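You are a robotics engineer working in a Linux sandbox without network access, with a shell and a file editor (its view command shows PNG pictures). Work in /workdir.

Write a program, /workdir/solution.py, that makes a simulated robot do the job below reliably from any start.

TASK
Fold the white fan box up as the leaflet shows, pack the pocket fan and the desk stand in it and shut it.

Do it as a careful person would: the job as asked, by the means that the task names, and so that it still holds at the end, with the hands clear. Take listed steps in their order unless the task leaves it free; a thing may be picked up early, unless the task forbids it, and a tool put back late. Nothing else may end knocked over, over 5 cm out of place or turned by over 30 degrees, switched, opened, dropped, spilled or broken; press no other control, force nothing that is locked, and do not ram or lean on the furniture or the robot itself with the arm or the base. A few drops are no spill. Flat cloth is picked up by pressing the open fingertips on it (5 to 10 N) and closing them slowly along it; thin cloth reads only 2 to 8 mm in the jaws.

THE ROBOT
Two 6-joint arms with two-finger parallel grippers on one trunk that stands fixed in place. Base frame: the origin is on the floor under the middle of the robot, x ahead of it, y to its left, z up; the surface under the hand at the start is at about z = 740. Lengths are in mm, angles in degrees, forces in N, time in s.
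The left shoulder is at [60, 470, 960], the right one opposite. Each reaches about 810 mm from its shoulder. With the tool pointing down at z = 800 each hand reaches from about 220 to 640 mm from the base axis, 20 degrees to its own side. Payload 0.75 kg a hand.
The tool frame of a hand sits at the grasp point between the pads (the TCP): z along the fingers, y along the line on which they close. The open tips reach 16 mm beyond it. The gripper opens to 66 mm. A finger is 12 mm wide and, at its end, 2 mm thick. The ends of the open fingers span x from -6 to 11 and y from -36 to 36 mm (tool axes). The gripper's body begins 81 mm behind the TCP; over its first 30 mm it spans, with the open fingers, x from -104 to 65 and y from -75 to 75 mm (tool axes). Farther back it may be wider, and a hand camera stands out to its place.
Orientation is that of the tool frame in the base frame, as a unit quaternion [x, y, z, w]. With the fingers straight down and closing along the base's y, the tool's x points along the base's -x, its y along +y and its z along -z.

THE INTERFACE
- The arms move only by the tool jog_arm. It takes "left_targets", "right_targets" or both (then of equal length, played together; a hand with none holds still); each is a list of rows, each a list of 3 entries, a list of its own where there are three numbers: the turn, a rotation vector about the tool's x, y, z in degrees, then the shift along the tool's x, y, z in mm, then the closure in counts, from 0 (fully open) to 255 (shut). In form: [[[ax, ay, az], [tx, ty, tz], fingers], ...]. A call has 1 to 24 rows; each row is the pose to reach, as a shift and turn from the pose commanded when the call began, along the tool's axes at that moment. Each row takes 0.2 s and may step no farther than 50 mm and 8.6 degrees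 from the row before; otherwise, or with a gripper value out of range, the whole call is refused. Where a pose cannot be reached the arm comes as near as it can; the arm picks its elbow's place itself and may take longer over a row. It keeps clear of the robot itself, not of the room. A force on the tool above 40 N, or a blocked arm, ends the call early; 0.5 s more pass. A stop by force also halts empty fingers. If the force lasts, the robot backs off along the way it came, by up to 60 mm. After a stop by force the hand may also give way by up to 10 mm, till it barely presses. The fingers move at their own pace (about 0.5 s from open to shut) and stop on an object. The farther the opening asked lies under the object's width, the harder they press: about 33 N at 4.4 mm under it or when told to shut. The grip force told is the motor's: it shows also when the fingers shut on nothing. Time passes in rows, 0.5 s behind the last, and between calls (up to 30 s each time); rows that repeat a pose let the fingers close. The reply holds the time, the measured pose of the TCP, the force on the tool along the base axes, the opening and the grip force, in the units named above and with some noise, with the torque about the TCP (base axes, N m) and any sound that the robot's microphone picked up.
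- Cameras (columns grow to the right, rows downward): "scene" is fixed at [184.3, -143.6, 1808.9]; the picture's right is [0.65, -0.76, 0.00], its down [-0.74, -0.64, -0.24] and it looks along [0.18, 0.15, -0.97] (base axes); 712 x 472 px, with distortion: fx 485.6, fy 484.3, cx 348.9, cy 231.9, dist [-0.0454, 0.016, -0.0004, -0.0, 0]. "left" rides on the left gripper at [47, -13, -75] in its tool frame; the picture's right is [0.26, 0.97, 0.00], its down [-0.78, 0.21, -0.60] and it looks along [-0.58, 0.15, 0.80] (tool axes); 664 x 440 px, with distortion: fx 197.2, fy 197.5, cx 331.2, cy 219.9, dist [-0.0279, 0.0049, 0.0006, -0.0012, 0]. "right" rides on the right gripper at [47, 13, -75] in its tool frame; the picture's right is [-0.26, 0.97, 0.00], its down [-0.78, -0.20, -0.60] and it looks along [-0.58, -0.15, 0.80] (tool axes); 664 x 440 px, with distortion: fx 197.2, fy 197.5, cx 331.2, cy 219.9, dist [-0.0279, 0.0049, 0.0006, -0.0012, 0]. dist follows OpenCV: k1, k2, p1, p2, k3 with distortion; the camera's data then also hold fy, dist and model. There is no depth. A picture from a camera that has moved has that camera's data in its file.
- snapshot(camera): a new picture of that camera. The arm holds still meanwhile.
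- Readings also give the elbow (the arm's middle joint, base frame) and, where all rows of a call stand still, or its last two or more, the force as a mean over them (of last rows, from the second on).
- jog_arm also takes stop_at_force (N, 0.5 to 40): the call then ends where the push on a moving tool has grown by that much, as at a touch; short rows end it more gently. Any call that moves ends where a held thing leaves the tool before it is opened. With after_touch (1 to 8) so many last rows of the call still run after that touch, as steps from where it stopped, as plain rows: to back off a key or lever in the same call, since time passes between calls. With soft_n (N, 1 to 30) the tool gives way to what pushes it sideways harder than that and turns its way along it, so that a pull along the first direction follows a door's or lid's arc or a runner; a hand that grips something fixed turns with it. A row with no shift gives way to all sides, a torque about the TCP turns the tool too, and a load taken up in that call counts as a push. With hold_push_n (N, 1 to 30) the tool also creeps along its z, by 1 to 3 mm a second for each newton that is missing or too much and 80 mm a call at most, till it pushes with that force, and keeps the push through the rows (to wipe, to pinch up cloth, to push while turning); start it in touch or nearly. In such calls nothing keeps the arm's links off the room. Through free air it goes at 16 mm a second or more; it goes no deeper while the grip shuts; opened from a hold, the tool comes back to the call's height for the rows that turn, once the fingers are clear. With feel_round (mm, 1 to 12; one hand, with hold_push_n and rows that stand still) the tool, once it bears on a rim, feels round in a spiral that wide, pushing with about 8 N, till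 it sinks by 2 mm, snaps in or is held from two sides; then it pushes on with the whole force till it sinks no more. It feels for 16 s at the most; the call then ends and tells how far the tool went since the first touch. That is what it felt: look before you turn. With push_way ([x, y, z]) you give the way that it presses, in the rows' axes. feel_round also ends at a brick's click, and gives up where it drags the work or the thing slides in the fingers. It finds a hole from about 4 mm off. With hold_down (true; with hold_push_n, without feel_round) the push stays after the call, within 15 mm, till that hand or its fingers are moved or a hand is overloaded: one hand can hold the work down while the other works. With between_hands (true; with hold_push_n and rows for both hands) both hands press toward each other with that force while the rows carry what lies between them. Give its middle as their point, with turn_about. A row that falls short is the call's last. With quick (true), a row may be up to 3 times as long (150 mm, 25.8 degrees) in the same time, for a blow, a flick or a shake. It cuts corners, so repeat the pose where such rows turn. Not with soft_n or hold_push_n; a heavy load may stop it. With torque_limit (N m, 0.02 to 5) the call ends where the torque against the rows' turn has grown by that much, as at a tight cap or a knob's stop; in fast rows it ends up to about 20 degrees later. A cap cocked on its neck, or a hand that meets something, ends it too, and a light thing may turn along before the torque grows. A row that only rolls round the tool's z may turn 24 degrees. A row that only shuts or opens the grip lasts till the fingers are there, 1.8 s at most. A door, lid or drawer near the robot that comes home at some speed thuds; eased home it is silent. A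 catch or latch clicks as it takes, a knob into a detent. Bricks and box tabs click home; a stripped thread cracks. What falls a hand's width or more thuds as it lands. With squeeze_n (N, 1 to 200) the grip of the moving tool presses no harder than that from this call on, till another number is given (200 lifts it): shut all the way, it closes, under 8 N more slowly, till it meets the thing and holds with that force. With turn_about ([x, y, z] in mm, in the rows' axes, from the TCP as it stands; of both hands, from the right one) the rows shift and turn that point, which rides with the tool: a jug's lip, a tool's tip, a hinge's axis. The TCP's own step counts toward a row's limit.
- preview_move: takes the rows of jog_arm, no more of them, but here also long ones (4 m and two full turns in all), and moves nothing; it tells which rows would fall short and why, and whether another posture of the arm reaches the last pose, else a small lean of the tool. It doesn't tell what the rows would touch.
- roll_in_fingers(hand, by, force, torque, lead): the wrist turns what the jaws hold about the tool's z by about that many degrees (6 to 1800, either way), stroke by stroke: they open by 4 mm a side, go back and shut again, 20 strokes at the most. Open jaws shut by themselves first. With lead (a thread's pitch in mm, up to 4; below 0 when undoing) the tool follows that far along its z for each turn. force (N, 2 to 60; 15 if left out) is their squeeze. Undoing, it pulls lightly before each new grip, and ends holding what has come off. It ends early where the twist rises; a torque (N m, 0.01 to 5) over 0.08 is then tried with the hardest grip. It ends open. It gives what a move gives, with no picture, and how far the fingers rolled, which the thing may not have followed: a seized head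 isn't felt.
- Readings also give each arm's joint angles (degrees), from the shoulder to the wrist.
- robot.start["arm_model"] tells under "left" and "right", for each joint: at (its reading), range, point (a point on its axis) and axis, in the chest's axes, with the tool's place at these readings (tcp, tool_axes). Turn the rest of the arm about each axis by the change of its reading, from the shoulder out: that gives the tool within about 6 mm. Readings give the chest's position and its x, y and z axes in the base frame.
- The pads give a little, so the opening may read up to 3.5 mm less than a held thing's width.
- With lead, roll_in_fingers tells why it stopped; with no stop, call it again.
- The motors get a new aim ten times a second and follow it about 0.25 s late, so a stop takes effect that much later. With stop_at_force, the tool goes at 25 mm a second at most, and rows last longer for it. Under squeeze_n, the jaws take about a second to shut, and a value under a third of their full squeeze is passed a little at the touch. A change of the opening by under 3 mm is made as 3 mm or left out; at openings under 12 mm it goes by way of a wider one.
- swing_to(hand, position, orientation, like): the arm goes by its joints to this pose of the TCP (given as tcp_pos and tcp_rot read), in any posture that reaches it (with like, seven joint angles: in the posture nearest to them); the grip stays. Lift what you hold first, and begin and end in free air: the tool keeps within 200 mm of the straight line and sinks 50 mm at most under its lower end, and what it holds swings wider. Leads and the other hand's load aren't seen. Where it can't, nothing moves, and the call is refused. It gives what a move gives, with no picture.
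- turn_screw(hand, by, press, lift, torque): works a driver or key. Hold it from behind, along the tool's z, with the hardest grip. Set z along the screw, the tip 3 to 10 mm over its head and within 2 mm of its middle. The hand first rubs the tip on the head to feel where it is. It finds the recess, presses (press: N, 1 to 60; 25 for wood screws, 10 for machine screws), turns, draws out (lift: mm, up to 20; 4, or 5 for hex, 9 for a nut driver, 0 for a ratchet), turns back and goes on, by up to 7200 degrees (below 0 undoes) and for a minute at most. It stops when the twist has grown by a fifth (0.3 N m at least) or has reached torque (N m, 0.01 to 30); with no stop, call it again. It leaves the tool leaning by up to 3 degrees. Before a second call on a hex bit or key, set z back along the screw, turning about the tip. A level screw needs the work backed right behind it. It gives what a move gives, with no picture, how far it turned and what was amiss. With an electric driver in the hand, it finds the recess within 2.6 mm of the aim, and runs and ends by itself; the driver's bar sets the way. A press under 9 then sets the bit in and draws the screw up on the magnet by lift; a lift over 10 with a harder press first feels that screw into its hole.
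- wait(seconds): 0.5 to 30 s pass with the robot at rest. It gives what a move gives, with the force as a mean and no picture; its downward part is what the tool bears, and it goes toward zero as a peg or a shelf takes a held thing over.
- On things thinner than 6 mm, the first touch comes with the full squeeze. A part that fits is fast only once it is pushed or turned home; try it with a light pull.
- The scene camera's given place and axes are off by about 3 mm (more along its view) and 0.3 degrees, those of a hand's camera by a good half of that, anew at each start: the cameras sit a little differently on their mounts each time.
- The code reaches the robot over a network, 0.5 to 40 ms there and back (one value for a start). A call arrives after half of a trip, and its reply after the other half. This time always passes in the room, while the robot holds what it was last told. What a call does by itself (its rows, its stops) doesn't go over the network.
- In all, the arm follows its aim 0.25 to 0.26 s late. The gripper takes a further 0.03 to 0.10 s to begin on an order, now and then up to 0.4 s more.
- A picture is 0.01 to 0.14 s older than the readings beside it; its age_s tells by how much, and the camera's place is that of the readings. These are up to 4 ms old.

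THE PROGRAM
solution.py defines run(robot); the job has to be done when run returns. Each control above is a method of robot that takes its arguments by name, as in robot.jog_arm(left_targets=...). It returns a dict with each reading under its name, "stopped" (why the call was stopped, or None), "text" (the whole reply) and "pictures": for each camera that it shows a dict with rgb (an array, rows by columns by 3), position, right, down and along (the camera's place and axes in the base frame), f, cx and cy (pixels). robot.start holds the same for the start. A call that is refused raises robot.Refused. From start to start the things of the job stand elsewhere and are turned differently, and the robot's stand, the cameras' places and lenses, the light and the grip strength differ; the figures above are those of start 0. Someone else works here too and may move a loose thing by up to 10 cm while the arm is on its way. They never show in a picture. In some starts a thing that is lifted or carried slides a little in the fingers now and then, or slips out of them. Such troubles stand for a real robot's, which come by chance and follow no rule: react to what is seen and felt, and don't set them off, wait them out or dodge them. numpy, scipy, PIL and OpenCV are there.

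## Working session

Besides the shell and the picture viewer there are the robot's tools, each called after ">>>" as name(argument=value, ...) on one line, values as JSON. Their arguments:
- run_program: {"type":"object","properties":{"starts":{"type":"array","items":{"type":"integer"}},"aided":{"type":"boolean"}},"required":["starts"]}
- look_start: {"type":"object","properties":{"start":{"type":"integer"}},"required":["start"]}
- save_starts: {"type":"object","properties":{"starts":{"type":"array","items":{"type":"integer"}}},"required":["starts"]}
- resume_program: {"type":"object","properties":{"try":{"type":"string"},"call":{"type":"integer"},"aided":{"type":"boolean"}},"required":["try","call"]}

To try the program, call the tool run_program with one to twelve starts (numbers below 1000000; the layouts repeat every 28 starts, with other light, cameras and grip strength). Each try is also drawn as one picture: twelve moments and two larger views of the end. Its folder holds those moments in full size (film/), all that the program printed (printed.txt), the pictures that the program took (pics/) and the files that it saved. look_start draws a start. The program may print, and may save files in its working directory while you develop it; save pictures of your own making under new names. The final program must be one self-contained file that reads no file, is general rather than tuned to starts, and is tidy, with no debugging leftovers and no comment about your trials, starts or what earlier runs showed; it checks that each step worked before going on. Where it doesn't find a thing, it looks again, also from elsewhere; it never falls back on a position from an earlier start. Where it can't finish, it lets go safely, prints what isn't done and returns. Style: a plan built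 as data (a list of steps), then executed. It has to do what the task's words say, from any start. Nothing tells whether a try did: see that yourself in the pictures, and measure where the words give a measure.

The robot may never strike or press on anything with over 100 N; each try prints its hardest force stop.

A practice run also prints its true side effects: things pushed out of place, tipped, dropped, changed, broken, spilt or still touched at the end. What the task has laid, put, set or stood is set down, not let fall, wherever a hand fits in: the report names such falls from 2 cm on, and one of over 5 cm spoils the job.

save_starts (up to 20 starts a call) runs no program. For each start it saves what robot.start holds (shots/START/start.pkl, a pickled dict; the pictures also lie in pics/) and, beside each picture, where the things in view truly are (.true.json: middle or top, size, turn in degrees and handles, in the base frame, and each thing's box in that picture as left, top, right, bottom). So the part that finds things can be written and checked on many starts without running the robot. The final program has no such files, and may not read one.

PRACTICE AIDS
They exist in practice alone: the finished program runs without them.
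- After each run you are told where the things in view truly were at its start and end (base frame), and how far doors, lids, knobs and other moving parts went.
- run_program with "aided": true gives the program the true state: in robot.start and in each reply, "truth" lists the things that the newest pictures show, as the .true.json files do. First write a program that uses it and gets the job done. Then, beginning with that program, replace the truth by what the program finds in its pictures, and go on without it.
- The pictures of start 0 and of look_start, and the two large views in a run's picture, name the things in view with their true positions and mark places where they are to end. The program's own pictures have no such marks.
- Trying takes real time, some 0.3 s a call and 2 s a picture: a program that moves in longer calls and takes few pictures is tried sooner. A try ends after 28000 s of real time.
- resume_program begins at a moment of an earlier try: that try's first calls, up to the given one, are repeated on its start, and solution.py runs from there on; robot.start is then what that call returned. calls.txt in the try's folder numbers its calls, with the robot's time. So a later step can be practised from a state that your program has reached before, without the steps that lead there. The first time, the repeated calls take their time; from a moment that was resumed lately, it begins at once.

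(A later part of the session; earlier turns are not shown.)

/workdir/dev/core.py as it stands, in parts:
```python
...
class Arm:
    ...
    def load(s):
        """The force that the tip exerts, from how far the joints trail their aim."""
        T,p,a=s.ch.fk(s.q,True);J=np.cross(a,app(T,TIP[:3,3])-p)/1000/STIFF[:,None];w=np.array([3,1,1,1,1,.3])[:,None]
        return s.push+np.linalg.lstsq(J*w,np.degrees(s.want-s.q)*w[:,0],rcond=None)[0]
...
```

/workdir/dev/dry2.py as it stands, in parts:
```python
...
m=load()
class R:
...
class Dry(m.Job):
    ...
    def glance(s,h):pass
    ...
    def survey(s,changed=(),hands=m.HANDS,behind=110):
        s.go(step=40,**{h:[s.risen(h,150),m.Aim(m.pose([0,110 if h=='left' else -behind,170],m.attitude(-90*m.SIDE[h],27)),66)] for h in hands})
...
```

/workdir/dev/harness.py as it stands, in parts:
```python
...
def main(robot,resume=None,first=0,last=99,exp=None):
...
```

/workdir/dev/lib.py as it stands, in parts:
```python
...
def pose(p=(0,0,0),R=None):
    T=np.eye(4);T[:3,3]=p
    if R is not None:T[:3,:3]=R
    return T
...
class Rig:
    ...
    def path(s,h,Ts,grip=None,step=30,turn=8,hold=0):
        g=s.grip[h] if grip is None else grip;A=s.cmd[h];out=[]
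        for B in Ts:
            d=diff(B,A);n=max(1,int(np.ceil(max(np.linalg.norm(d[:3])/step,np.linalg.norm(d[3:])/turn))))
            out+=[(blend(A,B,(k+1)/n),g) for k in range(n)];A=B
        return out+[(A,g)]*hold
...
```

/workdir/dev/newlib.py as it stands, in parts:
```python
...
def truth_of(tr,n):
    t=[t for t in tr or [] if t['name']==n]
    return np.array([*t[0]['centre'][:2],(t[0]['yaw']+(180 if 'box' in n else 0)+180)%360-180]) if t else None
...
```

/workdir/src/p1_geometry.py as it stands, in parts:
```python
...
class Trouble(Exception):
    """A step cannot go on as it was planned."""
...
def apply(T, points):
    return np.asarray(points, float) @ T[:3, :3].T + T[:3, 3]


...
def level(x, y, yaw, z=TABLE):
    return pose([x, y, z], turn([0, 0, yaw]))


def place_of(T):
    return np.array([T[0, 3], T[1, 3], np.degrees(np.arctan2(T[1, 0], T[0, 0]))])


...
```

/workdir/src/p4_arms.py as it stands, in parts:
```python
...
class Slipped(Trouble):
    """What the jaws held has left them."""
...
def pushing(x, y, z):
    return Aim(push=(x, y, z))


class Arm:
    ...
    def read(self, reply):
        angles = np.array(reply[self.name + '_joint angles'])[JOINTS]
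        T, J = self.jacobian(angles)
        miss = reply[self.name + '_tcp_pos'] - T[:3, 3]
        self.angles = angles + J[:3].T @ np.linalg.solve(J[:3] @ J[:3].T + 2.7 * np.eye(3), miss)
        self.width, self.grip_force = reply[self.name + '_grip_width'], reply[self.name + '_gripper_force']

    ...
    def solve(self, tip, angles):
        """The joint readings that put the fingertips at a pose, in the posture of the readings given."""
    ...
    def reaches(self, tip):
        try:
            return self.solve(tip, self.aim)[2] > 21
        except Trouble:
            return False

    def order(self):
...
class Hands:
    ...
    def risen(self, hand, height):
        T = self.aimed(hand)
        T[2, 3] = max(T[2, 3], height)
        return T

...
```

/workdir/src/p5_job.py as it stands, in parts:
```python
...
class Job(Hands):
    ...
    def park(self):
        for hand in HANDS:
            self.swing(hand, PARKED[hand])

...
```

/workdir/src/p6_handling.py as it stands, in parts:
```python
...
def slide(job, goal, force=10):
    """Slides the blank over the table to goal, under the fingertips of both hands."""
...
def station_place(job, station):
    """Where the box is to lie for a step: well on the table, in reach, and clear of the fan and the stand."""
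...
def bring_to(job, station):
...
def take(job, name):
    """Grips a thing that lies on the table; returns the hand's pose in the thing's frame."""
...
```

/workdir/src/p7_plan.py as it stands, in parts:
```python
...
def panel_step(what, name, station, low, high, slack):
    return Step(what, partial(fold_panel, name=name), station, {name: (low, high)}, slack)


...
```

```bash
cd /workdir && cat > /tmp/dbg.py <<'E'
import sys;sys.path.insert(0,'/workdir/dev')
from dry2 import *
import traceback
sol=m.Arm.solve
def s2(s,tip,a):
    try:return sol(s,tip,a)
    except m.Trouble:
        st=traceback.extract_stack()
        if not any(x.name=='reaches' for x in st):print('   fail',[(x.name,x.lineno) for x in st if 'p6' in x.filename],'from',a,'z axis',tip[:3,2].round(2),tip[:3,3])
        raise
m.Arm.solve=s2
for y,ks in((-40,(1,3,12,15)),(80,(11,12,17))):
  for k in ks:
    j=Dry(R());j.places={'fan':np.array([450,350,30.]),'stand':np.array([400,-350,0.])};m.find_thing=lambda v,n,p:(1,j.places[n]);j.park()
    st=m.PLAN[k];s=st.station or m.TURNED;j.box=m.level(s.x+8,y,s.yaw);j.minx=999;j.mine=99;j.extra=0;j.held={11:9,15:29,16:45}.get(k,2)
    if k>=15:j.folds.update({'near wing':97,'far wing':97,'flap':53})
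    try:j.survey();st.action(j);print(y,k,'ok',j.extra,j.mine)
    except m.Trouble as t:print(y,k,t,j.extra)
print(j.arms['left'].limits)
E
ulimit -v 2500000; export OMP_NUM_THREADS=1; timeout 500 python3 /tmp/dbg.py
```

```text
   fail [('fold_panel', 166), ('pinch_up', 106), ('go', 96)] from [ 38.2  66.9  35.6  39.9  63.  -73. ] z axis [-0.1 -0.6 -0.8] [498.7 -30.4 766.8]
-40 1 the left arm cannot reach [499. -30. 767.] 15.0
   fail [('fold_ear', 200)] from [ 35.8  67.3  31.1  20.3  72.  -66.9] z axis [-0.1 -0.4 -0.9] [532.6  44.1 765.3]
-40 3 the left arm cannot reach [533.  44. 765.] 0
-40 12 ok 0 42.4131244725583
   fail [('pack', 365)] from [ 56.9  64.8  25.2 -13.7  83.9  66.7] z axis [ 0.3  0.  -1. ] [436.6 -41.4 823.8]
-40 15 the left arm cannot reach [437. -41. 824.] 0
80 11 ok 0 18.914936008308366
80 12 ok 0 52.881323047065074
   fail [('raise_back', 402)] from [ 66.3  62.4  32.1  -9.6 111.9 -27.8] z axis [-0.  -0.5 -0.9] [289.7 -26.9 834.7]
80 17 the right arm cannot reach [290. -27. 835.] 0
[[-175.  175.]
 [-104.   70.]
 [   2.  178.]
 [-175.  175.]
 [-105.  126.]
 [-175.  175.]]
```

```bash
cd /workdir && python3 - <<'E'
def sub(f,a,b,n=1):
    s=open(f).read();assert s.count(a)>=1,(f,a);open(f,'w').write(s.replace(a,b) if n==0 else s.replace(a,b,n))
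p4='src/p4_arms.py';p6='src/p6_handling.py'
sub(p4,"""            return self.solve(tip, self.aim)[2] > 21
        except Trouble:
            return False
""","""            shoulder, elbow = self.solve(tip, self.aim)[1:3]
        except Trouble:
            return False
        return shoulder < 64.5 and elbow > 21
""")
E
cat > /tmp/sub.py <<'E'
import glob
def sub(k,a,b):
    f=glob.glob(f'/workdir/src/p{k}*.py')[0];s=open(f).read();assert s.count(a)==1,(f,s.count(a),a);open(f,'w').write(s.replace(a,b))
E
cp /tmp/sub.py dev/sub.py
cat > /tmp/lay.py <<'E'
import sys;sys.path.insert(0,'/workdir/dev')
from dry2 import *
for s in range(28):
    tr=[]
    for f in glob.glob(f'/workdir/shots/{s}/pics/*scene*.true.json'):
        d=json.load(open(f));tr+=d if isinstance(d,list) else d.get('things',d)
    j=Dry(R());b=truth_of(tr,'white fan box');j.first_x=b[0];j.box=m.level(*b)
    j.places={k:truth_of(tr,n) for k,n in(('fan','pocket fan'),('stand','desk stand'))};j.places={k:(v if v is not None else np.array([400,600,0.])) for k,v in j.places.items()}
    o=[]
    for st,fr in((m.FAR,0),(m.NEAR,0),(m.MIDDLE,0),(m.MIDDLE,90),(m.TURNED,90)):
        j.folds['front']=fr;o.append('%d,%d'%tuple(m.station_place(j,st)[0][:2]))
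    print(s,b.round(),j.places['fan'].round(),j.places['stand'][:2].round(),*o)
E
ulimit -v 2500000; export OMP_NUM_THREADS=1; timeout 500 python3 /tmp/lay.py; timeout 500 python3 dev/dry2.py -40 100
```

```text
0 [358.  27. -25.] [408. 374. -42.] [ 502. -345.] 335,30 416,30 385,30 385,30 388,30
1 [415. -42.  -2.] [498. 366. 101.] [ 467. -378.] 335,30 416,30 385,30 385,30 388,30
2 [375. -26.  13.] [ 323.  261. -120.] [ 457. -394.] 335,-35 416,-15 385,-40 385,30 388,30
3 [313.  -4.  -7.] [412. 351. -97.] [ 410. -344.] 335,30 416,30 385,30 385,30 388,30
4 [406.  70.  -8.] [342. 328. 158.] [ 384. -337.] 335,30 416,30 385,30 385,30 388,30
5 [393.  70.  -8.] [554. 352. 129.] [ 405. -326.] 335,30 416,30 385,30 385,30 388,30
6 [390.  84.   4.] [424. 479.  21.] [ 328. -264.] 335,75 416,65 385,70 385,70 388,85
7 [398.  30. -25.] [339. 436.  62.] [ 518. -313.] 335,30 416,30 385,30 385,30 388,30
8 [402. -68.   8.] [ 485.  255. -135.] [ 445. -427.] 335,-10 416,-20 385,-15 385,30 388,30
9 [360. 101.  -8.] [337. 494. -70.] [ 287. -284.] 335,50 416,40 385,40 385,40 388,55
10 [415. 102. -11.] [430. 436. -28.] [ 379. -247.] 335,100 416,90 385,90 385,90 388,95
11 [346.  77.  21.] [369. 431. -66.] [ 326. -314.] 335,30 416,30 385,30 385,30 388,35
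12 [364. -69.  14.] [ 417.  321. -161.] [ 325. -441.] 335,30 416,30 385,30 385,30 388,30
13 [311.  88.   2.] [387. 384. 178.] [ 432. -239.] 335,100 416,100 385,100 385,100 388,95
14 [364. -93.  -9.] [349. 266. -75.] [ 295. -491.] 335,-25 416,-35 385,-35 385,30 388,30
15 [397. -40.  -4.] [ 479.  234. -149.] [ 344. -408.] 335,-20 416,-30 385,-25 385,30 388,30
16 [ 391. -114.    9.] [446. 211.  -7.] [ 584. -444.] 335,-25 416,-40 385,-35 385,30 388,30
17 [320.  18.  14.] [363. 432.   5.] [ 279. -333.] 335,30 416,30 385,30 385,30 388,30
18 [392.  46. -23.] [364. 386.  12.] [ 379. -304.] 335,40 416,30 385,35 385,35 388,35
19 [420. -34. -14.] [ 429.  339. -102.] [ 354. -409.] 335,30 416,30 385,30 385,30 388,30
20 [460.  93.  -2.] [526. 389. -54.] [ 445. -369.] 365,30 416,30 385,30 385,30 388,30
21 [393.  94.   2.] [329. 394.  43.] [ 471. -259.] 335,50 416,90 385,90 385,90 388,70
22 [445.  54. -13.] [448. 418.  18.] [ 614. -264.] 350,30 416,30 385,30 385,30 388,30
23 [365.  71. -19.] [458. 481.  44.] [ 254. -334.] 335,30 416,30 385,30 385,30 388,30
24 [372. 142.  -2.] [439. 398.  20.] [ 363. -226.] 335,100 416,100 385,100 385,100 388,100
25 [361.  31.  29.] [ 391.  262. -177.] [ 436. -385.] 335,25 416,10 385,15 385,30 388,30
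26 [351. 115.  -8.] [359. 373.  18.] [ 255. -240.] 335,90 416,75 385,80 385,80 388,70
27 [391. -27.  19.] [373. 242.  13.] [ 337. -467.] 335,-20 416,-35 385,-30 385,30 388,30
-40.0 1:the left arm cannot reach [499. -30. 767.] 2:x265e54 3:x338e34+5 4:x282e65 5:x342e78 6:x254e52 7:the left arm cannot reach [516. -24. 792.] 8:x279e81 9:x353e54 10:x353e65 11:x323e22 12:the left arm cannot reach [456.  13. 870.] 13:x275e46 14:x386e46 15:the left arm cannot reach [437. -41. 824.] 16:x314e93 17:x304e81 18:x371e93
100.0 1:x290e62 2:x264e53+10 3:x339e65 4:x280e44 5:x342e52+15 6:x255e42+5 7:x339e65 8:x277e44 9:x353e71 10:x353e71 11:the right arm cannot reach [337. 168. 816.] 12:x379e47 13:x275e66 14:x384e66 15:x439e66 16:x315e42 17:the right arm cannot reach [291. -15. 832.] 18:x371e63
```

```bash
cd /workdir && python3 - <<'E'
import sys;sys.path.insert(0,'dev')
from sub import sub
import glob
f=glob.glob('src/p6*')[0];s=open(f).read()
a=s.index("def station_place(job, station):");b=s.index("# ---------------------------------------------------------------- bending a flat panel up")
s=s[:a]+'''def bring_to(job, station):
    """Slides the box to where a step is in reach, but no nearer to the table's edge than is safe."""
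    place = max(station.x, min(job.first_x - 95, 365)), 30, station.yaw
    for leeway in (0, 3, 6, 15):
        dx, dy, dyaw = place_of(job.box) - place
        if -station.below - leeway <= dx <= station.above + leeway and abs(dy) < 20 + leeway and abs(dyaw) < 4 + leeway / 2:
            return
        slide(job, level(*place))
        job.survey()
    raise Trouble('the blank does not slide to its place')


'''+s[b:]
a=s.index("def pack(job, name):");b=s.index("# ---------------------------------------------------------------- shutting")
s=s[:a]+'''def set_down(job, name, goal):
    """Lowers a held thing till it stands, lets it go and lifts the hand; goal is the hand's pose."""
    hand, width = PACKING[name].hand, PACKING[name].width
    if job.arms[hand].width < width - 8:
        raise Slipped(f'the {name} has slipped out')
    job.go(step=8, **{hand: [pose([0, 0, 1]) @ goal, pushing(0, 0, -4)]})
    job.go(rest=3, squeeze=200, **{hand: [Aim(None, width + 12, (0, 0, 0))]})
    job.go(step=15, **{hand: [pose([0, 0, 80]) @ goal]})


def make_room(job):
    """Moves the fan and the stand outward if they lie where the blank is to be folded."""
    for name, (hand, *_, room) in PACKING.items():
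        outline = [(x, y, 0) for x, y in THINGS[name].outline(0)]
        if (SIDE[hand] * apply(level(*job.places[name]), outline)[:, 1]).min() < room:
            grasp = take(job, name)
            x, _, yaw = job.places[name]
            job.places[name] = np.array([np.clip(x, 330, 480), SIDE[hand] * 390, yaw])
            goal = inv(job.box) @ level(*job.places[name]) @ grasp
            job.go(step=15, **{hand: [job.risen(hand, grasp[2, 3] + 12), pose([0, 0, 12]) @ goal]})
            set_down(job, name, goal)


def pack(job, name):
    hand = PACKING[name].hand
    job.go(np.eye(4), step=45, **{OTHER[hand]: [PARKED[OTHER[hand]]]})
    grasp = take(job, name)
    yaw = 180 * (grasp[0, 0] > 0) if name == 'fan' else -place_of(grasp)[2] + 180
    goal = level(PACKING[name].u, PACKED_V, yaw, CARD) @ grasp
    job.go(step=15, **{hand: [job.risen(hand, 85)]})
    job.go(step=20, **{hand: [pose([0, 0, 75]) @ goal]})
    job.glance(hand)
    set_down(job, name, goal)
    job.packed.add(name)


'''+s[b:]
open(f,'w').write(s)
sub(6,'''# The hand, where it grips along the thing and how high, the width there, and the thing's u in the box.
Packing = namedtuple('Packing', 'hand grip_at height width u')
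PACKING = {'fan': Packing('left', 12, 6, 30, 28), 'stand': Packing('right', 0, 5, 46, -86)}''',
'''# The hand, where it grips along the thing and how high, the width there, the thing's u in the box,
# and how far the folding needs the table on that hand's side.
Packing = namedtuple('Packing', 'hand grip_at height width u room')
PACKING = {'fan': Packing('left', 12, 6, 30, 28, 250), 'stand': Packing('right', 0, 5, 46, -86, 290)}''')
sub(6,"(hand, grip_at, height, width, _), arm =","(hand, grip_at, height, width, *_), arm =")
sub(7,"""    panel_step('fold the far side up'""","""    Step('make room for the blank', make_room),
    panel_step('fold the far side up'""")
E
sed -i 's/j.held={11:9,15:29,16:45}/j.held={12:9,16:29,17:45}/' dev/dry2.py
ulimit -v 2500000; export OMP_NUM_THREADS=1; timeout 500 python3 dev/dry2.py 0 60
cat > solution.py <<'E'
import sys; sys.path.insert(0,'/workdir/dev')
import harness
def run(robot): harness.main(robot, last=3)
E
```

```text
0.0 1:x999e99 2:the left arm cannot reach [499.   9. 758.] 3:x264e68 4:x338e44 5:x281e77 6:x342e68 7:x254e65 8:x338e35 9:x279e77 10:x353e69 11:x353e76 12:x323e49 13:x381e60 14:x275e63 15:x385e63 16:x440e42 17:x314e82 18:x304e68 19:x370e88
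60.0 1:x999e99 2:x289e52 3:x264e53 4:x338e60 5:x281e60 6:x342e44 7:x254e59 8:x338e57 9:x278e60 10:x353e82 11:x353e82 12:x323e41 13:x380e58 14:x275e76 15:x384e76 16:x439e67 17:x315e62 18:x304e39 19:x371e74
```

>>> run_program(starts=[21], aided=true)

```text
start 21: the program ran to its end; ended at 278 s after 196 calls; force stops 0; side effects: none; picture: runs/081_start21/film.png
truly, at the start (base frame, mm): white fan box middle [393.0, 94.0, 741.0], turned -178.0 degrees; pocket fan middle [329.0, 394.0, 751.0], turned 43.0 degrees; white fan box inside top [393.0, 93.0, 743.0], turned -178.0 degrees; desk stand middle [471.0, -259.0, 748.0], turned -125.0 degrees; white fan box inner wall middle [388.0, 244.0, 741.0], turned to -0.0 degrees (shut 90.0, open 0.0); white fan box wall top middle [389.0, 215.0, 741.0], turned to -0.0 degrees (shut 90.0, open 0.0); white fan box front wall middle [390.0, 185.0, 741.0], turned to -0.0 degrees (shut 90.0, open 0.0); white fan box left front ear middle [543.0, 189.0, 741.0], turned to -0.0 degrees (shut 90.0, open 0.0); white fan box right back ear middle [243.0, -1.0, 741.0], turned to 0.0 degrees (shut 90.0, open 0.0); white fan box right lid wing middle [258.0, -90.0, 741.0], turned to 0.0 degrees (shut 90.0, open 0.0); white fan box back wall middle [396.0, 4.0, 741.0], turned to -0.0 degrees (shut 90.0, open 0.0); white fan box right side middle [240.0, 89.0, 741.0], turned to 0.0 degrees (shut 90.0, open 0.0); white fan box lid middle [399.0, -82.0, 741.0], turned to -0.0 degrees (shut 90.0, open 0.0); white fan box left side middle [546.0, 99.0, 741.0], turned to 0.0 degrees (shut 90.0, open 0.0); white fan box lid flap middle [402.0, -163.0, 741.0], turned to -0.0 degrees (shut 90.0, open 0.0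); white fan box right front ear middle [237.0, 179.0, 741.0], turned to -0.0 degrees (shut 90.0, open 0.0)
truly, at the end (base frame, mm): white fan box middle [420.0, 29.0, 742.0], turned 172.0 degrees; pocket fan middle [329.0, 394.0, 751.0], turned 43.0 degrees; white fan box inside top [420.0, 27.0, 743.0], turned 172.0 degrees; desk stand middle [469.0, -392.0, 748.0], turned -125.0 degrees; white fan box wall top middle [436.0, 148.0, 742.0], turned to -0.0 degrees (shut 90.0, open 0.0); white fan box front wall middle [432.0, 119.0, 742.0], turned to 0.0 degrees (shut 90.0, open 0.0); white fan box back wall middle [408.0, -61.0, 742.0], turned to -0.0 degrees (shut 90.0, open 0.0); white fan box inner wall middle [440.0, 177.0, 742.0], turned to 0.0 degrees (shut 90.0, open 0.0); white fan box lid middle [396.0, -146.0, 742.0], turned to -0.0 degrees (shut 90.0, open 0.0); white fan box right back ear middle [276.0, -42.0, 768.0], turned to -8.9 degrees (shut 90.0, open 0.0); white fan box right front ear middle [300.0, 136.0, 768.0], turned to -9.0 degrees (shut 90.0, open 0.0); white fan box left front ear middle [566.0, 99.0, 768.0], turned to -15.8 degrees (shut 90.0, open 0.0); white fan box left back ear middle [542.0, -77.0, 768.0], turned to -15.8 degrees (shut 90.0, open 0.0); white fan box left side middle [546.0, 12.0, 768.0], turned to 87.7 degrees (shut 90.0, open 0.0); white fan box right side middle [293.0, 46.0, 768.0], turned to 85.7 degrees (shut 90.0, open 0.0); white fan box lid flap middle [386.0, -226.0, 742.0], turned to 0.0 degrees (shut 90.0, open 0.0)
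truly, parts that move: white fan box inner wall turns from 90 (shut) to 0 (open) degrees: -0 at the start, -0 to -0 on the way, 0 at the end; white fan box wall top turns from 90 (shut) to 0 (open) degrees: -0 at the start, -0 to -0 on the way, -0 at the end; white fan box front wall turns from 90 (shut) to 0 (open) degrees: -0 at the start, -0 to 0.1 on the way, 0 at the end; white fan box left front ear turns from 90 (shut) to 0 (open) degrees: -0 at the start, -33.6 to -0 on the way, -15.8 at the end; white fan box right back ear turns from 90 (shut) to 0 (open) degrees: 0 at the start, -22.4 to 0 on the way, -8.9 at the end; white fan box right lid wing turns from 90 (shut) to 0 (open) degrees: 0 at the start, 0 to 0.1 on the way, 0 at the end; white fan box back wall turns from 90 (shut) to 0 (open) degrees: -0 at the start, -0 to -0 on the way, -0 at the end; white fan box right side turns from 90 (shut) to 0 (open) degrees: 0 at the start, 0 to 144.3 on the way, 85.7 at the end
```

```bash
cd /workdir && d=$(ls -dt runs/*_start* | head -1); echo $d; grep -v ' \. ' $d/out.txt | cut -c1-220 | tail -70
```

```text
runs/081_start21
0 == 0 find the blank, the fan and the stand
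29 cal True -0.7,0.1,0.1,0.3,0.6,-0.6 0.5,-0.1,0.2,-0.2,-1.6,0.9
32 find fan 2 0.89 326,396,43 true 329,394,43
35 find stand 2 0.99 472,-257,0 true 471,-259,-125
39 survey  392.8,96.9,2.1 d -0.1,0.9,-0.1 n615 s0.91 err -0.2,2.9,0.1
39 == 1 make room for the blank
42 find stand 2 0.98 473,-257,0 true 471,-259,-125
44 find stand 1 0.99 473,-256,0 true 471,-259,-125
55 survey  393.4,96.6,2.0 d 0.6,-0.3,-0.1 n606 s0.89 err 0.4,2.6,0.0
55 == 2 fold the far side up
57 glance left 392.9,95.8,2.2 d -0.6,-0.8,0.1 n240 s0.89 err -0.1,1.8,0.2
66 survey  346.2,34.7,-7.0 d 10.5,6.3,1.0 n453 s0.74 err 0.2,2.7,-0.0
68 glance right 345.2,33.9,-6.8 d -0.9,-0.9,0.2 n113 s0.73 err -0.8,1.9,0.2
72 glance left 345.8,37.1,-6.8 d 0.2,3.2,-0.0 n107 s0.94 err -0.2,4.1,0.2
88 survey  345.3,37.8,-6.0 d -0.6,0.7,0.8 n310 s0.77 err 0.3,2.8,0.0 Fs*=14/14
90 glance left 345.1,40.4,-5.8 d -0.5,2.6,0.2 n100 s0.89 err 0.1,5.4,0.2
111 survey  345.1,37.2,-5.8 d 0.4,-3.1,0.1 n473 s0.72 err 0.1,2.2,0.2 Fs*=88/88
111 == 3 fold the near side up
113 glance left 344.6,36.2,-5.7 d -0.4,-1.1,0.1 n247 s0.88 err -0.4,1.2,0.3
122 survey  412.3,34.7,-7.7 d -4.3,4.1,0.3 n648 s0.91 err 0.3,2.7,0.3
124 glance right 411.2,34.0,-7.5 d -1.1,-0.8,0.2 n138 s0.85 err -0.8,2.0,0.5
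128 glance left 412.0,32.9,-7.7 d 0.9,-1.0,-0.1 n205 s0.97 err -0.0,0.9,0.3
143 survey  412.3,36.5,-7.6 d -0.1,3.6,0.1 n378 s0.88 err 0.3,4.5,0.4 Ns*=13/15
145 glance left 412.0,30.2,-7.7 d 0.5,-6.2,-0.1 n146 s0.86 err -0.0,-1.8,0.3
147 >> left hand out of reach, approached as far as the arm can: row 4 (row 4: the arm would meet the robot's body; short by 5.0 mm and 0.0 degrees)
147 !! trouble bend_over:132 a pose was out of reach
159 survey  400.4,22.5,-8.0 d -10.5,-9.2,-0.3 n660 s0.91 err 0.4,2.5,-0.0 Ns*=15/15
161 glance left 400.2,21.1,-8.0 d 0.0,-1.4,0.0 n262 s0.97 err 0.2,1.1,0.0
170 survey  418.9,31.9,-7.7 d 2.6,2.3,0.3 n626 s0.91 err -0.1,2.9,0.3
172 glance right 418.8,31.0,-7.6 d -0.0,-0.9,0.1 n138 s0.93 err -0.2,2.0,0.4
176 glance left 419.3,29.5,-7.8 d 0.7,-1.4,-0.3 n138 s0.88 err 0.3,0.5,0.2
196 survey  420.5,32.6,-7.4 d 0.8,3.2,0.5 n600 s0.83 err 0.5,3.6,0.6 Ns*=85/86
196 == DONE
```

```bash
cd /workdir && cat > dev/go <<'E'
#!/bin/bash
# dev/go ARGS : thin solution; prints the call number for resume
cd /workdir
printf "import sys; sys.path.insert(0,'/workdir/dev')\nimport harness\ndef run(robot): harness.main(robot, $1)\n" > solution.py
python3 - "$1" <<'P'
import sys,glob,pickle
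sys.path.insert(0,'/workdir/dev')
a=eval('dict('+sys.argv[1]+')')
import newlib;newlib.load()
if a.get('resume'):
    f=glob.glob(f"/workdir/runs/{a['resume']}*/state{a['first']}.pkl")[0];print(f.split('/')[-2],pickle.load(open(f,'rb'))['n'])
P
E
cat > dev/v <<'E'
#!/bin/bash
# dev/v [RUNPREFIX] [FROM TO] : summary lines, or all lines of calls FROM..TO
cd /workdir
if [ -z "$1" -o "$1" = - ]; then p=$(ls -d runs/*_start* | tail -1 | cut -d/ -f2 | cut -d_ -f1); else p=$1; fi
for d in runs/$p*; do echo "## $d"
if [ -n "$2" ]; then awk -v a=$2 -v b=$3 '$1>=a && $1<=b' $d/out.txt | cut -c1-230
else grep -v ' \. ' $d/out.txt | grep -Ev "${X:-^[0-9]+ (glance|find)}" | sed -E 's/survey  [-0-9.,]+ d [-0-9.,]+ /sv /' | cut -c1-200; fi; done
E
chmod +x dev/go dev/v; python3 - <<'E'
import sys;sys.path.insert(0,'/workdir/dev')
from sub import sub
sub(7,"Station(416, -8, 4, 12)","Station(421, -8, 4, 10)")
E
dev/go "resume='081',first=4,last=12"
```

```text
081_start21 196
```

>>> resume_program(try="081_start21", call=196, aided=true)

```text
start 21: the program ran to its end; ended at 827 s after 373 calls; force stops 3, the hardest at 45 N; side effects: none; picture: runs/082_start21/film.png
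truly, at the start (base frame, mm): white fan box middle [393.0, 94.0, 741.0], turned -178.0 degrees; pocket fan middle [329.0, 394.0, 751.0], turned 43.0 degrees; white fan box inside top [393.0, 93.0, 743.0], turned -178.0 degrees; desk stand middle [471.0, -259.0, 748.0], turned -125.0 degrees; white fan box inner wall middle [388.0, 244.0, 741.0], turned to -0.0 degrees (shut 90.0, open 0.0); white fan box wall top middle [389.0, 215.0, 741.0], turned to -0.0 degrees (shut 90.0, open 0.0); white fan box front wall middle [390.0, 185.0, 741.0], turned to -0.0 degrees (shut 90.0, open 0.0); white fan box left front ear middle [543.0, 189.0, 741.0], turned to -0.0 degrees (shut 90.0, open 0.0); white fan box right back ear middle [243.0, -1.0, 741.0], turned to 0.0 degrees (shut 90.0, open 0.0); white fan box right lid wing middle [258.0, -90.0, 741.0], turned to 0.0 degrees (shut 90.0, open 0.0); white fan box back wall middle [396.0, 4.0, 741.0], turned to -0.0 degrees (shut 90.0, open 0.0); white fan box right side middle [240.0, 89.0, 741.0], turned to 0.0 degrees (shut 90.0, open 0.0); white fan box lid middle [399.0, -82.0, 741.0], turned to -0.0 degrees (shut 90.0, open 0.0); white fan box left side middle [546.0, 99.0, 741.0], turned to 0.0 degrees (shut 90.0, open 0.0); white fan box lid flap middle [402.0, -163.0, 741.0], turned to -0.0 degrees (shut 90.0, open 0.0); white fan box right front ear middle [237.0, 179.0, 741.0], turned to -0.0 degrees (shut 90.0, open 0.0)
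truly, at the end (base frame, mm): white fan box middle [386.0, 43.0, 742.0], turned 172.0 degrees; pocket fan middle [329.0, 394.0, 751.0], turned 43.0 degrees; white fan box inside top [385.0, 41.0, 743.0], turned 172.0 degrees; desk stand middle [469.0, -392.0, 748.0], turned -125.0 degrees; white fan box wall top middle [394.0, 103.0, 794.0], turned to 92.9 degrees (shut 90.0, open 0.0); white fan box front wall middle [395.0, 107.0, 768.0], turned to 89.5 degrees (shut 90.0, open 0.0); white fan box inner wall middle [394.0, 100.0, 768.0], turned to 86.4 degrees (shut 90.0, open 0.0); white fan box back wall middle [373.0, -47.0, 742.0], turned to -0.0 degrees (shut 90.0, open 0.0); white fan box right front ear middle [298.0, 117.0, 768.0], turned to 89.6 degrees (shut 90.0, open 0.0); white fan box right back ear middle [281.0, -6.0, 768.0], turned to 86.0 degrees (shut 90.0, open 0.0); white fan box left back ear middle [473.0, -32.0, 768.0], turned to 86.5 degrees (shut 90.0, open 0.0); white fan box lid middle [361.0, -132.0, 742.0], turned to 0.0 degrees (shut 90.0, open 0.0); white fan box right side middle [260.0, 60.0, 768.0], turned to 89.8 degrees (shut 90.0, open 0.0); white fan box left side middle [511.0, 25.0, 768.0], turned to 89.8 degrees (shut 90.0, open 0.0); white fan box lid flap middle [350.0, -212.0, 742.0], turned to 0.0 degrees (shut 90.0, open 0.0); white fan box right lid wing middle [221.0, -115.0, 742.0], turned to 0.3 degrees (shut 90.0, open 0.0)
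truly, parts that move: white fan box inner wall turns from 90 (shut) to 0 (open) degrees: -0 at the start, -0 to 124.5 on the way, 86.4 at the end; white fan box wall top turns from 90 (shut) to 0 (open) degrees: -0 at the start, -0 to 94.6 on the way, 92.9 at the end; white fan box front wall turns from 90 (shut) to 0 (open) degrees: -0 at the start, -0.1 to 91.9 on the way, 89.5 at the end; white fan box left front ear turns from 90 (shut) to 0 (open) degrees: -0 at the start, -33.6 to 148 on the way, 89.6 at the end; white fan box right back ear turns from 90 (shut) to 0 (open) degrees: 0 at the start, -22.4 to 151.2 on the way, 86 at the end; white fan box right lid wing turns from 90 (shut) to 0 (open) degrees: 0 at the start, 0 to 0.3 on the way, 0.3 at the end; white fan box back wall turns from 90 (shut) to 0 (open) degrees: -0 at the start, -0 to 0.4 on the way, -0 at the end; white fan box right side turns from 90 (shut) to 0 (open) degrees: 0 at the start, 0 to 144.3 on the way, 89.8 at the end
```

```bash
cd /workdir && dev/v
```

```text
## runs/082_start21
196 == 4 fold the far front ear in
207 sv n563 s0.76 err 0.2,3.0,0.4
225 sv n546 s0.79 err 1.4,2.2,0.5 Ffe*=83/84
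225 == 5 fold the near front ear in
243 sv n582 s0.91 err 0.2,2.7,0.6 Nfe*=84/84
243 == 6 fold the far back ear in
263 sv n572 s0.93 err 0.1,2.6,0.6 Fbe*=86/87
263 == 7 fold the near back ear in
271 >> right hand out of reach, approached as far as the arm can: row 5 (row 5: the arm would meet the robot's body; short by 4.0 mm and 0.0 degrees)
271 !! trouble fold_ear:181 a pose was out of reach
283 sv n580 s0.93 err 0.7,2.2,0.7 Nbe*=-9/-9
301 sv n620 s0.93 err 0.4,2.1,0.7 Nbe*=86/86
301 == 8 square the far side
316 sv n599 s0.92 err 0.2,2.9,-0.2 Fs*=89/89
316 == 9 square the near side
331 sv n593 s0.87 err 0.3,2.5,-0.1 Ns*=87/86
335 sv n590 s0.88 err 0.2,1.6,-0.1 Ns*=86/86
350 sv n587 s0.86 err 0.2,2.3,-0.1 Ns*=87/86
354 sv n582 s0.87 err -0.0,1.9,-0.2 Ns*=87/86
369 sv n591 s0.86 err 0.4,2.7,-0.1 Ns*=87/86
369 == 10 crease the inner wall
391 sv n377 s0.81 err 0.5,1.9,-0.1 rim=-4/1 inner*=12/8
407 sv n605 s0.86 err 0.9,2.1,0.2 rim=-5/1 inner*=34/30
407 == 11 fold the front wall up
430 sv n658 s0.82 err -0.0,1.8,0.1 front*=46/46 rim=-4/1 inner=35/30
430 == 12 roll the inner wall over till its tabs click
447 >> stopped in row 2 (left hand): the force on the tool passed its limit at 45 N (the readings are from after the stop); the commanded pose is now the measured one
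447 !! trouble roll_front:269 stopped in row 2 (left hand): the force on the tool passed its limit at 45 N (the readings are from after the stop); the commanded pose is now the measured one
463 sv n582 s0.81 err 1.0,2.3,0.3 front*=50/52 rim=7/1 inner*=49/54 Nw=-4/0
474 sv n600 s0.80 err 1.1,2.5,-0.2 rim=7/1 inner=48/54 Nw=-3/0
505 >> heard: click, click
518 sv n617 s0.81 err -0.1,1.4,0.7 front*=87/90 rim=81/93 inner*=8/87 Ffe=85/90 Nfe=84/90 Nw=-4/0
522 sv n563 s0.83 err -0.4,2.0,0.6 front*=89/90 rim=73/93 inner*=113/87 Ffe=85/90 Nfe=84/90 Nw=-3/0
557 >> stopped in row 1 (right hand): the force on the tool passed its limit at 44 N (the readings are from after the stop); the commanded pose is now the measured one
557 !! trouble press_tabs_home:297 stopped in row 1 (right hand): the force on the tool passed its limit at 44 N (the readings are from after the stop); the commanded pose is now the measured one
560 >> stopped in row 16 (left hand): the force on the tool passed its limit at 40 N (the readings are from after the stop) (hand on the other arm); the commanded pose is now the measured one
560 !! trouble let_go:47 stopped in row 16 (left hand): the force on the tool passed its limit at 40 N (the readings are from after the stop) (hand on the other arm); the commanded pose is now the mea
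560 !! refused swing_to it found no way there; nothing moved
560 !! trouble let_go:47 swing_to was refused: it found no way there; nothing moved
563 >> right hand out of reach, approached as far as the arm can: row 9 (row 9: the arm would meet the other arm; short by 10.0 mm and 0.0 degrees)
563 !! trouble let_go:47 a pose was out of reach
568 sv n561 s0.83 err -0.4,2.0,0.4 front*=88/90 rim=54/93 inner*=108/86 Ffe=84/90 Nfe=84/90 Nw=-3/0
568 == DONE
```

```bash
cd /workdir && dev/v - 264 271; dev/v - 318 330; dev/v - 392 406; dev/v - 432 450
```

```text
## runs/082_start21
264 . hold:9 l:43.5,12.9,116.8 e-1.5,0.2,1.5 w66 p0,0,0 F-8,5,1 | 386,29,742,-8
265 glance left 386.5,31.5,-7.5 d 0.4,-0.1,-0.1 n177 s0.95 err 0.5,2.5,0.5
266 . hold:11 l:44.5,11.5,34.4 e-0.5,-1.2,4.1 w7 p0,0,0 F3,-1,2 | 386,29,742,-8
267 . hold:12 l:42.5,13.0,3.8 e-2.5,0.3,-1.5 w7 p0,0,-22 F-7,5,26 | 386,29,741,-8
268 . fold_ear:178 r:-127.4,-104.2,105.7 e-0.8,-1.5,-2.4 w55 p0,0,0 F0,1,4 | 386,29,741,-8
269 glance right 386.4,31.1,-7.4 d -0.0,-0.4,0.1 n125 s0.88 err 0.4,2.1,0.6
270 . fold_ear:180 r:-126.9,-104.1,64.1 e-0.3,-1.4,-2.1 w55 p0,0,0 F0,1,2 | 386,29,741,-8
271 >> right hand out of reach, approached as far as the arm can: row 5 (row 5: the arm would meet the robot's body; short by 4.0 mm and 0.0 degrees)
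271 . fold_ear:181 r:-126.2,-103.9,16.7 e0.4,-1.2,1.5 w55 p0,0,0 F0,2,3 | 386,29,741,-8
271 !! trouble fold_ear:181 a pose was out of reach
## runs/082_start21
318 glance right 381.6,39.9,-7.0 d -0.6,-0.1,0.1 n127 s0.89 err -0.4,2.9,-0.0
319 . hold:11 r:44.6,-13.6,32.0 e-0.4,-0.9,1.7 w6 p0,0,0 F2,2,4 | 382,37,742,-7
320 . hold:12 r:45.6,-13.9,4.9 e0.6,-1.2,-0.3 w6 p0,0,-22 F-0,-1,24 | 382,37,741,-7
321 . square_side:201 l:-119.7,29.2,104.4 e0.3,-1.5,1.9 w60 p0,0,0 F1,-1,3 | 382,37,741,-7
322 glance left 381.0,37.8,-7.3 d -0.3,-2.2,-0.2 n141 s0.94 err -1.0,0.8,-0.3
323 . square_side:203 l:-120.2,30.7,41.9 e-0.2,0.1,0.4 w60 p0,0,0 F1,-1,4 | 382,37,741,-7
324 . square_side:204 l:-95.7,30.1,41.4 e-2.7,-0.6,-0.1 w60 p0,0,0 F-7,6,2 | 382,37,741,-7 Ns=92
325 . square_side:205 l:-113.7,30.7,93.9 e1.3,0.0,1.4 w60 p0,0,0 F-1,0,-5 | 382,37,741,-7 Ns=86
326 . square_side:207 l:0.9,130.3,150.7 e0.9,0.3,0.7 w60 p0,0,0 F-7,2,-0 | 382,37,741,-7
327 . square_side:208 r:45.9,-10.2,113.2 e0.6,0.1,3.2 w6 p0,0,0 F1,0,-5 | 382,38,742,-7
328 . survey:72 l:-1.1,110.8,171.5 e-1.1,0.8,1.5 w66 p0,0,0 F-0,-0,-5 r:-0.5,-106.2,173.5 e-0.5,3.8,3.5 w66 p0,0,0 F6,7,0 | 382,38,742,-7
## runs/082_start21
392 . bend_over:129 l:33.8,152.6,101.1 e0.4,-0.5,0.0 w66 p0,0,0 F-8,3,0 | 383,39,741,-7
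393 glance left 382.9,40.6,-6.9 d -0.5,-0.5,0.1 n107 s0.96 err -0.1,1.6,0.1
394 . bend_over:131 l:33.1,153.7,27.2 e-0.3,0.6,0.6 w66 p0,0,0 F-3,2,2 | 383,39,741,-7
395 . bend_over:132 l:33.1,153.8,9.5 e-0.3,0.7,0.9 w66 p0,0,0 F-1,0,4 | 383,39,741,-7
396 . bend_over:133 l:43.0,129.9,38.9 e9.5,21.7,-1.3 w66 p-0,-2,1 F-10,15,4 | 385,36,741,-9 inner=19 rim=11 front=5
397 . bend_over:134 l:48.1,115.2,45.9 e14.7,22.4,1.8 w66 p-0,-2,0 F-8,13,6 | 386,35,741,-10 inner=40 rim=15 front=2
398 . bend_over:135 l:42.0,92.0,51.1 e8.6,-0.9,7.0 w66 p-0,-14,0 F-4,10,3 | 386,35,741,-10 inner=54 front=11
399 . bend_over:138 | 386,35,741,-10
400 . bend_over:137 l:42.3,91.1,51.3 e8.9,-1.8,7.3 w66 p-0,-13,0 F-5,10,3 | 386,35,741,-10
401 . bend_over:138 | 386,35,741,-10 inner=57
402 . bend_over:140 l:35.2,145.2,88.7 e1.8,0.4,1.0 w66 p0,0,0 F-0,1,-5 | 386,35,741,-10 inner=30 rim=1 front=0
403 . fold_panel:157 r:-29.9,-7.8,113.4 e1.3,-0.1,3.4 w7 p0,0,0 F-0,-0,-5 | 386,35,742,-10
404 . survey:72 l:0.8,109.2,169.9 e0.8,-0.8,-0.1 w66 p0,0,0 F-7,3,-1 r:0.2,-112.3,172.4 e0.2,-2.3,2.4 w66 p0,0,0 F5,7,-1 | 386,35,742,-10
## runs/082_start21
432 glance right 386.6,38.0,-9.7 d -0.4,0.1,0.2 n124 s0.89 err -0.4,2.0,0.3
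433 . hold:11 r:-31.2,-7.8,35.0 e-1.2,0.2,4.1 w5 p0,0,0 F1,1,2 | 387,36,742,-10
434 . hold:12 r:-31.2,-9.3,5.5 e-1.2,-1.2,-0.4 w5 p0,0,-22 F-1,-4,25 | 387,36,741,-10
435 . roll_front:262 l:33.6,170.1,126.3 e0.1,-0.9,1.0 w66 p0,0,0 F-8,3,-0 | 387,36,741,-10
436 glance left 386.6,38.0,-9.7 d 0.0,0.0,0.0 n23 s0.88 err -0.4,2.0,0.3
437 . roll_front:264 l:35.6,169.3,74.5 e2.1,-1.7,-0.8 w66 p0,0,0 F2,-1,3 | 387,36,741,-10
438 . roll_front:265 l:35.6,147.2,81.1 e2.2,0.3,0.8 w66 p-0,-1,0 F-9,6,2 | 387,36,741,-10 inner=34 front=52
439 . roll_front:265 l:34.6,121.4,88.8 e1.1,-0.5,-0.2 w66 p-1,-2,-0 F-7,6,0 | 387,36,741,-10 front=66 Ffe=86
440 . roll_front:265 l:34.8,94.1,88.9 e1.4,1.6,0.0 w66 p-1,-3,-1 F-8,7,2 | 387,36,741,-10 inner=37 rim=4 front=80 Ffe=88 Fs=84 Nfe=88
441 . roll_front:265 l:34.6,69.5,78.3 e1.2,3.7,-0.8 w66 p-1,-3,-3 F-10,10,3 | 387,36,741,-10 inner=49 rim=10 front=90 Ffe=91 Nfe=91
442 . roll_front:265 l:34.7,63.7,68.8 e1.3,4.4,-0.8 w66 p-2,-4,-4 F-7,10,6 | 387,36,741,-10 inner=62 rim=14 Ffe=101 Nfe=100
443 . roll_front:265 l:35.1,59.9,61.6 e1.6,2.2,0.2 w66 p-2,-4,-6 F-2,5,7 | 387,36,741,-10 inner=73 Ffe=107 Nfe=106
444 . roll_front:265 l:35.0,60.0,52.8 e1.5,1.8,2.0 w66 p-3,-3,-6 F0,4,12 | 387,36,741,-10 inner=88
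445 . roll_front:265 l:35.6,59.6,51.8 e2.2,-1.8,11.6 w65 p-3,-2,-6 F-1,3,24 | 387,36,741,-10
446 . roll_front:269 l:36.1,50.1,50.4 e2.6,-3.4,16.7 w44 p0,3,-5 F-18,12,25 r:-30.7,-9.1,5.1 e-0.7,-1.0,-0.8 w5 p-0,-2,-22 F-1,-0,27 | 387,36,741,-10 inner=94 Ffe=106 Nfe=104
447 >> stopped in row 2 (left hand): the force on the tool passed its limit at 45 N (the readings are from after the stop); the commanded pose is now the measured one
447 . roll_front:269 l:36.1,48.6,50.4 e2.7,-8.1,22.7 w41 p-1,6,-9 F-6,6,4 r:-31.4,-9.0,5.5 e-1.4,-1.0,-0.4 w5 p0,-3,-22 F-2,-3,4 | 387,36,741,-10 Ffe=100 Nfe=99
447 !! trouble roll_front:269 stopped in row 2 (left hand): the force on the tool passed its limit at 45 N (the readings are from after the stop); the commanded pose is now the measured one
448 . let_go:47 l:36.0,48.1,50.8 e-0.1,-0.5,0.4 w38 p0,0,0 F-2,2,3 | 387,36,741,-10 inner=96 rim=11 Ffe=90 Nfe=90
449 . let_go:47 l:36.5,48.4,51.1 e0.4,-0.2,0.7 w52 p0,0,0 F1,0,2 | 387,36,741,-10 inner=94 rim=9
450 . let_go:47 l:37.6,49.5,166.4 e1.5,0.9,-3.6 w53 p0,0,0 F0,-0,-4 | 378,-4,742,-13 inner=54 rim=1 front=52 Ffe=84 Nfe=84
```

```bash
cd /workdir && dev/v - 480 516
```

```text
## runs/082_start21
480 glance left 385.8,30.3,-8.1 d 0.0,0.0,-0.0 n39 s0.91 err -0.2,2.3,0.9
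481 . roll_front:264 l:35.4,162.9,77.9 e2.0,-0.1,2.6 w66 p0,0,0 F1,-1,3 | 386,28,741,-9
482 . roll_front:265 l:34.3,146.4,81.6 e0.8,-0.4,1.3 w66 p0,-1,0 F-7,5,1 | 386,28,741,-9
483 . roll_front:265 l:34.5,120.0,89.9 e1.1,-1.9,0.8 w66 p-0,-2,-0 F-8,5,-0 | 386,28,741,-9 front=56
484 . roll_front:265 l:34.3,92.4,88.0 e0.9,-0.1,-0.8 w66 p-1,-2,-2 F-9,8,1 | 386,28,741,-9 inner=62 front=69 Ffe=86 Nfe=86
485 . roll_front:265 l:34.4,67.3,77.1 e1.0,1.5,-1.9 w66 p-1,-2,-3 F-8,9,2 | 386,28,741,-9 inner=70 rim=4 front=83 Ffe=89 Nfe=89
486 . roll_front:265 l:34.0,61.5,67.5 e0.6,2.2,-2.1 w66 p-1,-2,-4 F-5,8,3 | 386,28,741,-9 inner=80 rim=6 front=86
487 . roll_front:265 l:34.0,58.4,59.3 e0.5,0.6,-2.2 w66 p-1,-2,-5 F-4,5,5 | 386,28,741,-9 inner=88 front=88
488 . roll_front:265 l:33.6,58.5,50.4 e0.1,0.3,-0.3 w66 p-1,-0,-4 F5,-2,6 | 386,29,741,-9 inner=98 rim=9
489 . roll_front:265 l:33.8,63.0,39.5 e0.4,1.6,-0.7 w66 p-1,2,-4 F2,-2,6 | 386,29,741,-9 inner=114
490 . roll_front:269 l:33.3,54.7,32.4 e-0.2,1.3,-1.3 w46 p-0,3,-5 F-8,7,6 r:-28.0,-8.7,5.3 e2.0,-0.6,-0.5 w6 p0,-2,-22 F0,-2,29 | 386,29,741,-8 inner=122 rim=10 front=90
491 . roll_front:269 l:33.1,53.4,30.3 e-0.4,-3.3,2.6 w39 p0,4,-5 F3,-6,10 r:-27.8,-8.6,5.3 e2.2,-0.6,-0.5 w6 p-1,-3,-22 F1,-3,29 | 386,29,741,-8 rim=13
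492 . roll_front:269 l:32.9,53.7,27.8 e-0.6,-5.5,3.7 w34 p0,10,-8 F8,-13,14 r:-28.1,-8.5,5.4 e1.9,-0.5,-0.4 w6 p-1,-6,-22 F-1,0,28 | 386,29,741,-8 rim=18
493 . roll_front:269 l:32.7,60.7,20.0 e-0.7,-0.5,-1.1 w31 p0,16,-10 F6,-13,13 r:-28.1,-8.4,5.5 e1.9,-0.4,-0.4 w6 p-2,-9,-22 F-1,4,27 | 386,29,741,-8 inner=124 rim=34 Ns=86 Fs=86
494 . roll_front:269 l:32.1,68.6,10.6 e-1.3,5.1,-8.1 w26 p1,20,-9 F3,-12,9 r:-28.2,-8.4,5.5 e1.8,-0.4,-0.4 w6 p-2,-11,-21 F1,5,30 | 386,30,741,-8 rim=52
495 . roll_front:269 l:31.2,70.4,9.4 e-2.3,4.8,-7.7 w23 p1,21,-5 F9,-19,-0 r:-28.4,-8.2,5.6 e1.6,-0.1,-0.3 w6 p-3,-13,-21 F6,11,26 | 386,30,741,-8 inner=123 rim=57
496 . roll_front:270 l:27.9,67.2,9.6 e-5.6,1.6,-7.4 w9 p1,21,-5 F5,-18,1 | 385,33,741,-6 inner=121 rim=59
497 . roll_front:272 l:28.0,66.9,9.8 e0.1,-0.2,0.2 w9 p0,0,0 F-4,3,-2 r:-30.3,-6.7,5.6 e-0.3,1.3,-0.2 w6 p0,0,-10 F-2,-2,15 | 385,33,741,-6
498 . press_tabs_home:289 r:-30.9,-6.8,81.2 e-1.0,1.2,1.2 w6 p0,0,0 F-1,0,-6 | 385,34,742,-7
499 . press_tabs_home:290 r:-66.2,-9.7,95.0 e-1.2,0.2,0.0 w66 p0,0,0 F-3,-8,2 | 385,34,742,-7
500 glance right 387.4,39.5,-8.2 d 0.3,9.4,-0.1 n60 s0.79 err 2.4,5.5,-1.2
501 . press_tabs_home:292 r:-65.3,60.0,76.6 e-0.2,0.6,0.6 w34 p0,0,0 F-3,-13,0 | 385,36,742,-8
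502 . press_tabs_home:293 r:-66.4,60.9,60.7 e-1.4,1.4,1.7 w4 p0,0,0 F-1,1,5 | 385,37,742,-9
503 . press_tabs_home:296 l:30.4,60.4,9.8 e2.9,2.6,0.2 w9 p0,0,-8 F0,2,2 r:-67.7,61.0,58.9 e-2.7,1.5,-0.1 w0 p0,0,-10 F-1,1,15 | 385,37,741,-9 Ns=88 Fs=88
504 . press_tabs_home:296 l:30.5,60.4,9.6 e3.0,2.6,-0.0 w9 p0,0,-16 F2,-0,10 r:-67.5,60.9,58.7 e-2.5,1.4,-0.3 w0 p0,0,-18 F-1,-4,21 | 385,37,741,-9 inner=118 rim=62
505 >> heard: click, click
505 . press_tabs_home:296 l:30.6,60.0,7.4 e3.1,2.1,-2.2 w9 p0,0,-22 F7,-5,13 r:-67.4,59.8,56.8 e-2.4,0.3,-2.2 w0 p0,0,-25 F2,10,29 | 385,37,741,-9 inner=101 rim=80
506 . press_tabs_home:297 l:30.3,61.0,7.7 e2.8,3.1,-1.9 w9 p0,0,0 F1,1,-10 | 386,38,742,-9
507 . press_tabs_home:298 l:27.6,59.5,8.2 e0.1,1.6,-1.5 w30 p0,0,0 F1,-1,-3 | 386,38,741,-9 inner=98
508 . press_tabs_home:299 l:56.4,61.6,71.2 e1.4,0.8,1.2 w0 p0,0,0 F-10,7,0 | 386,38,741,-9 inner=96 rim=83 Ffe=90 Nfe=90
509 . press_tabs_home:300 l:56.3,61.2,58.9 e1.3,0.4,3.0 w0 p0,0,0 F2,-2,2 | 386,38,741,-9
510 . press_tabs_home:301 l:55.3,61.6,55.1 e0.4,0.8,-0.8 w0 p0,0,-12 F7,-6,17 r:-67.4,59.3,55.8 e-2.4,-0.2,-3.2 w0 p0,0,-25 F2,7,26 | 386,38,741,-9 inner=91 rim=88
511 . press_tabs_home:301 l:55.4,61.4,54.8 e0.4,0.6,-1.1 w0 p0,0,-22 F7,-5,28 r:-67.3,59.3,55.3 e-2.3,-0.2,-3.7 w0 p0,0,-28 F1,2,28 | 386,38,741,-9 inner=88 rim=91
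512 . press_tabs_home:301 l:55.4,61.3,54.6 e0.4,0.5,-1.3 w0 p0,0,-28 F11,-8,35 r:-67.2,59.1,54.9 e-2.2,-0.4,-4.1 w0 p0,0,-30 F2,2,30 | 386,38,741,-9 inner=87 rim=94 Ns=90 Fs=90
513 . press_tabs_home:301 l:55.6,61.4,54.3 e0.6,0.6,-1.6 w0 p0,0,-28 F10,-7,35 r:-67.1,59.2,54.9 e-2.1,-0.3,-4.1 w0 p0,0,-30 F1,2,33 | 386,38,741,-9
514 . press_tabs_home:302 l:56.3,62.3,109.9 e1.3,1.5,-0.1 w0 p0,0,0 F-0,-1,-5 r:-66.5,59.7,109.7 e-1.5,0.2,-0.3 w0 p0,0,0 F-0,1,-6 | 386,38,741,-9
515 . survey:72 l:2.3,109.5,172.8 e2.3,-0.5,2.8 w66 p0,0,0 F8,-5,-3 r:-1.1,-111.0,170.3 e-1.1,-1.0,0.3 w66 p0,0,0 F6,8,-1 | 386,38,741,-9
```

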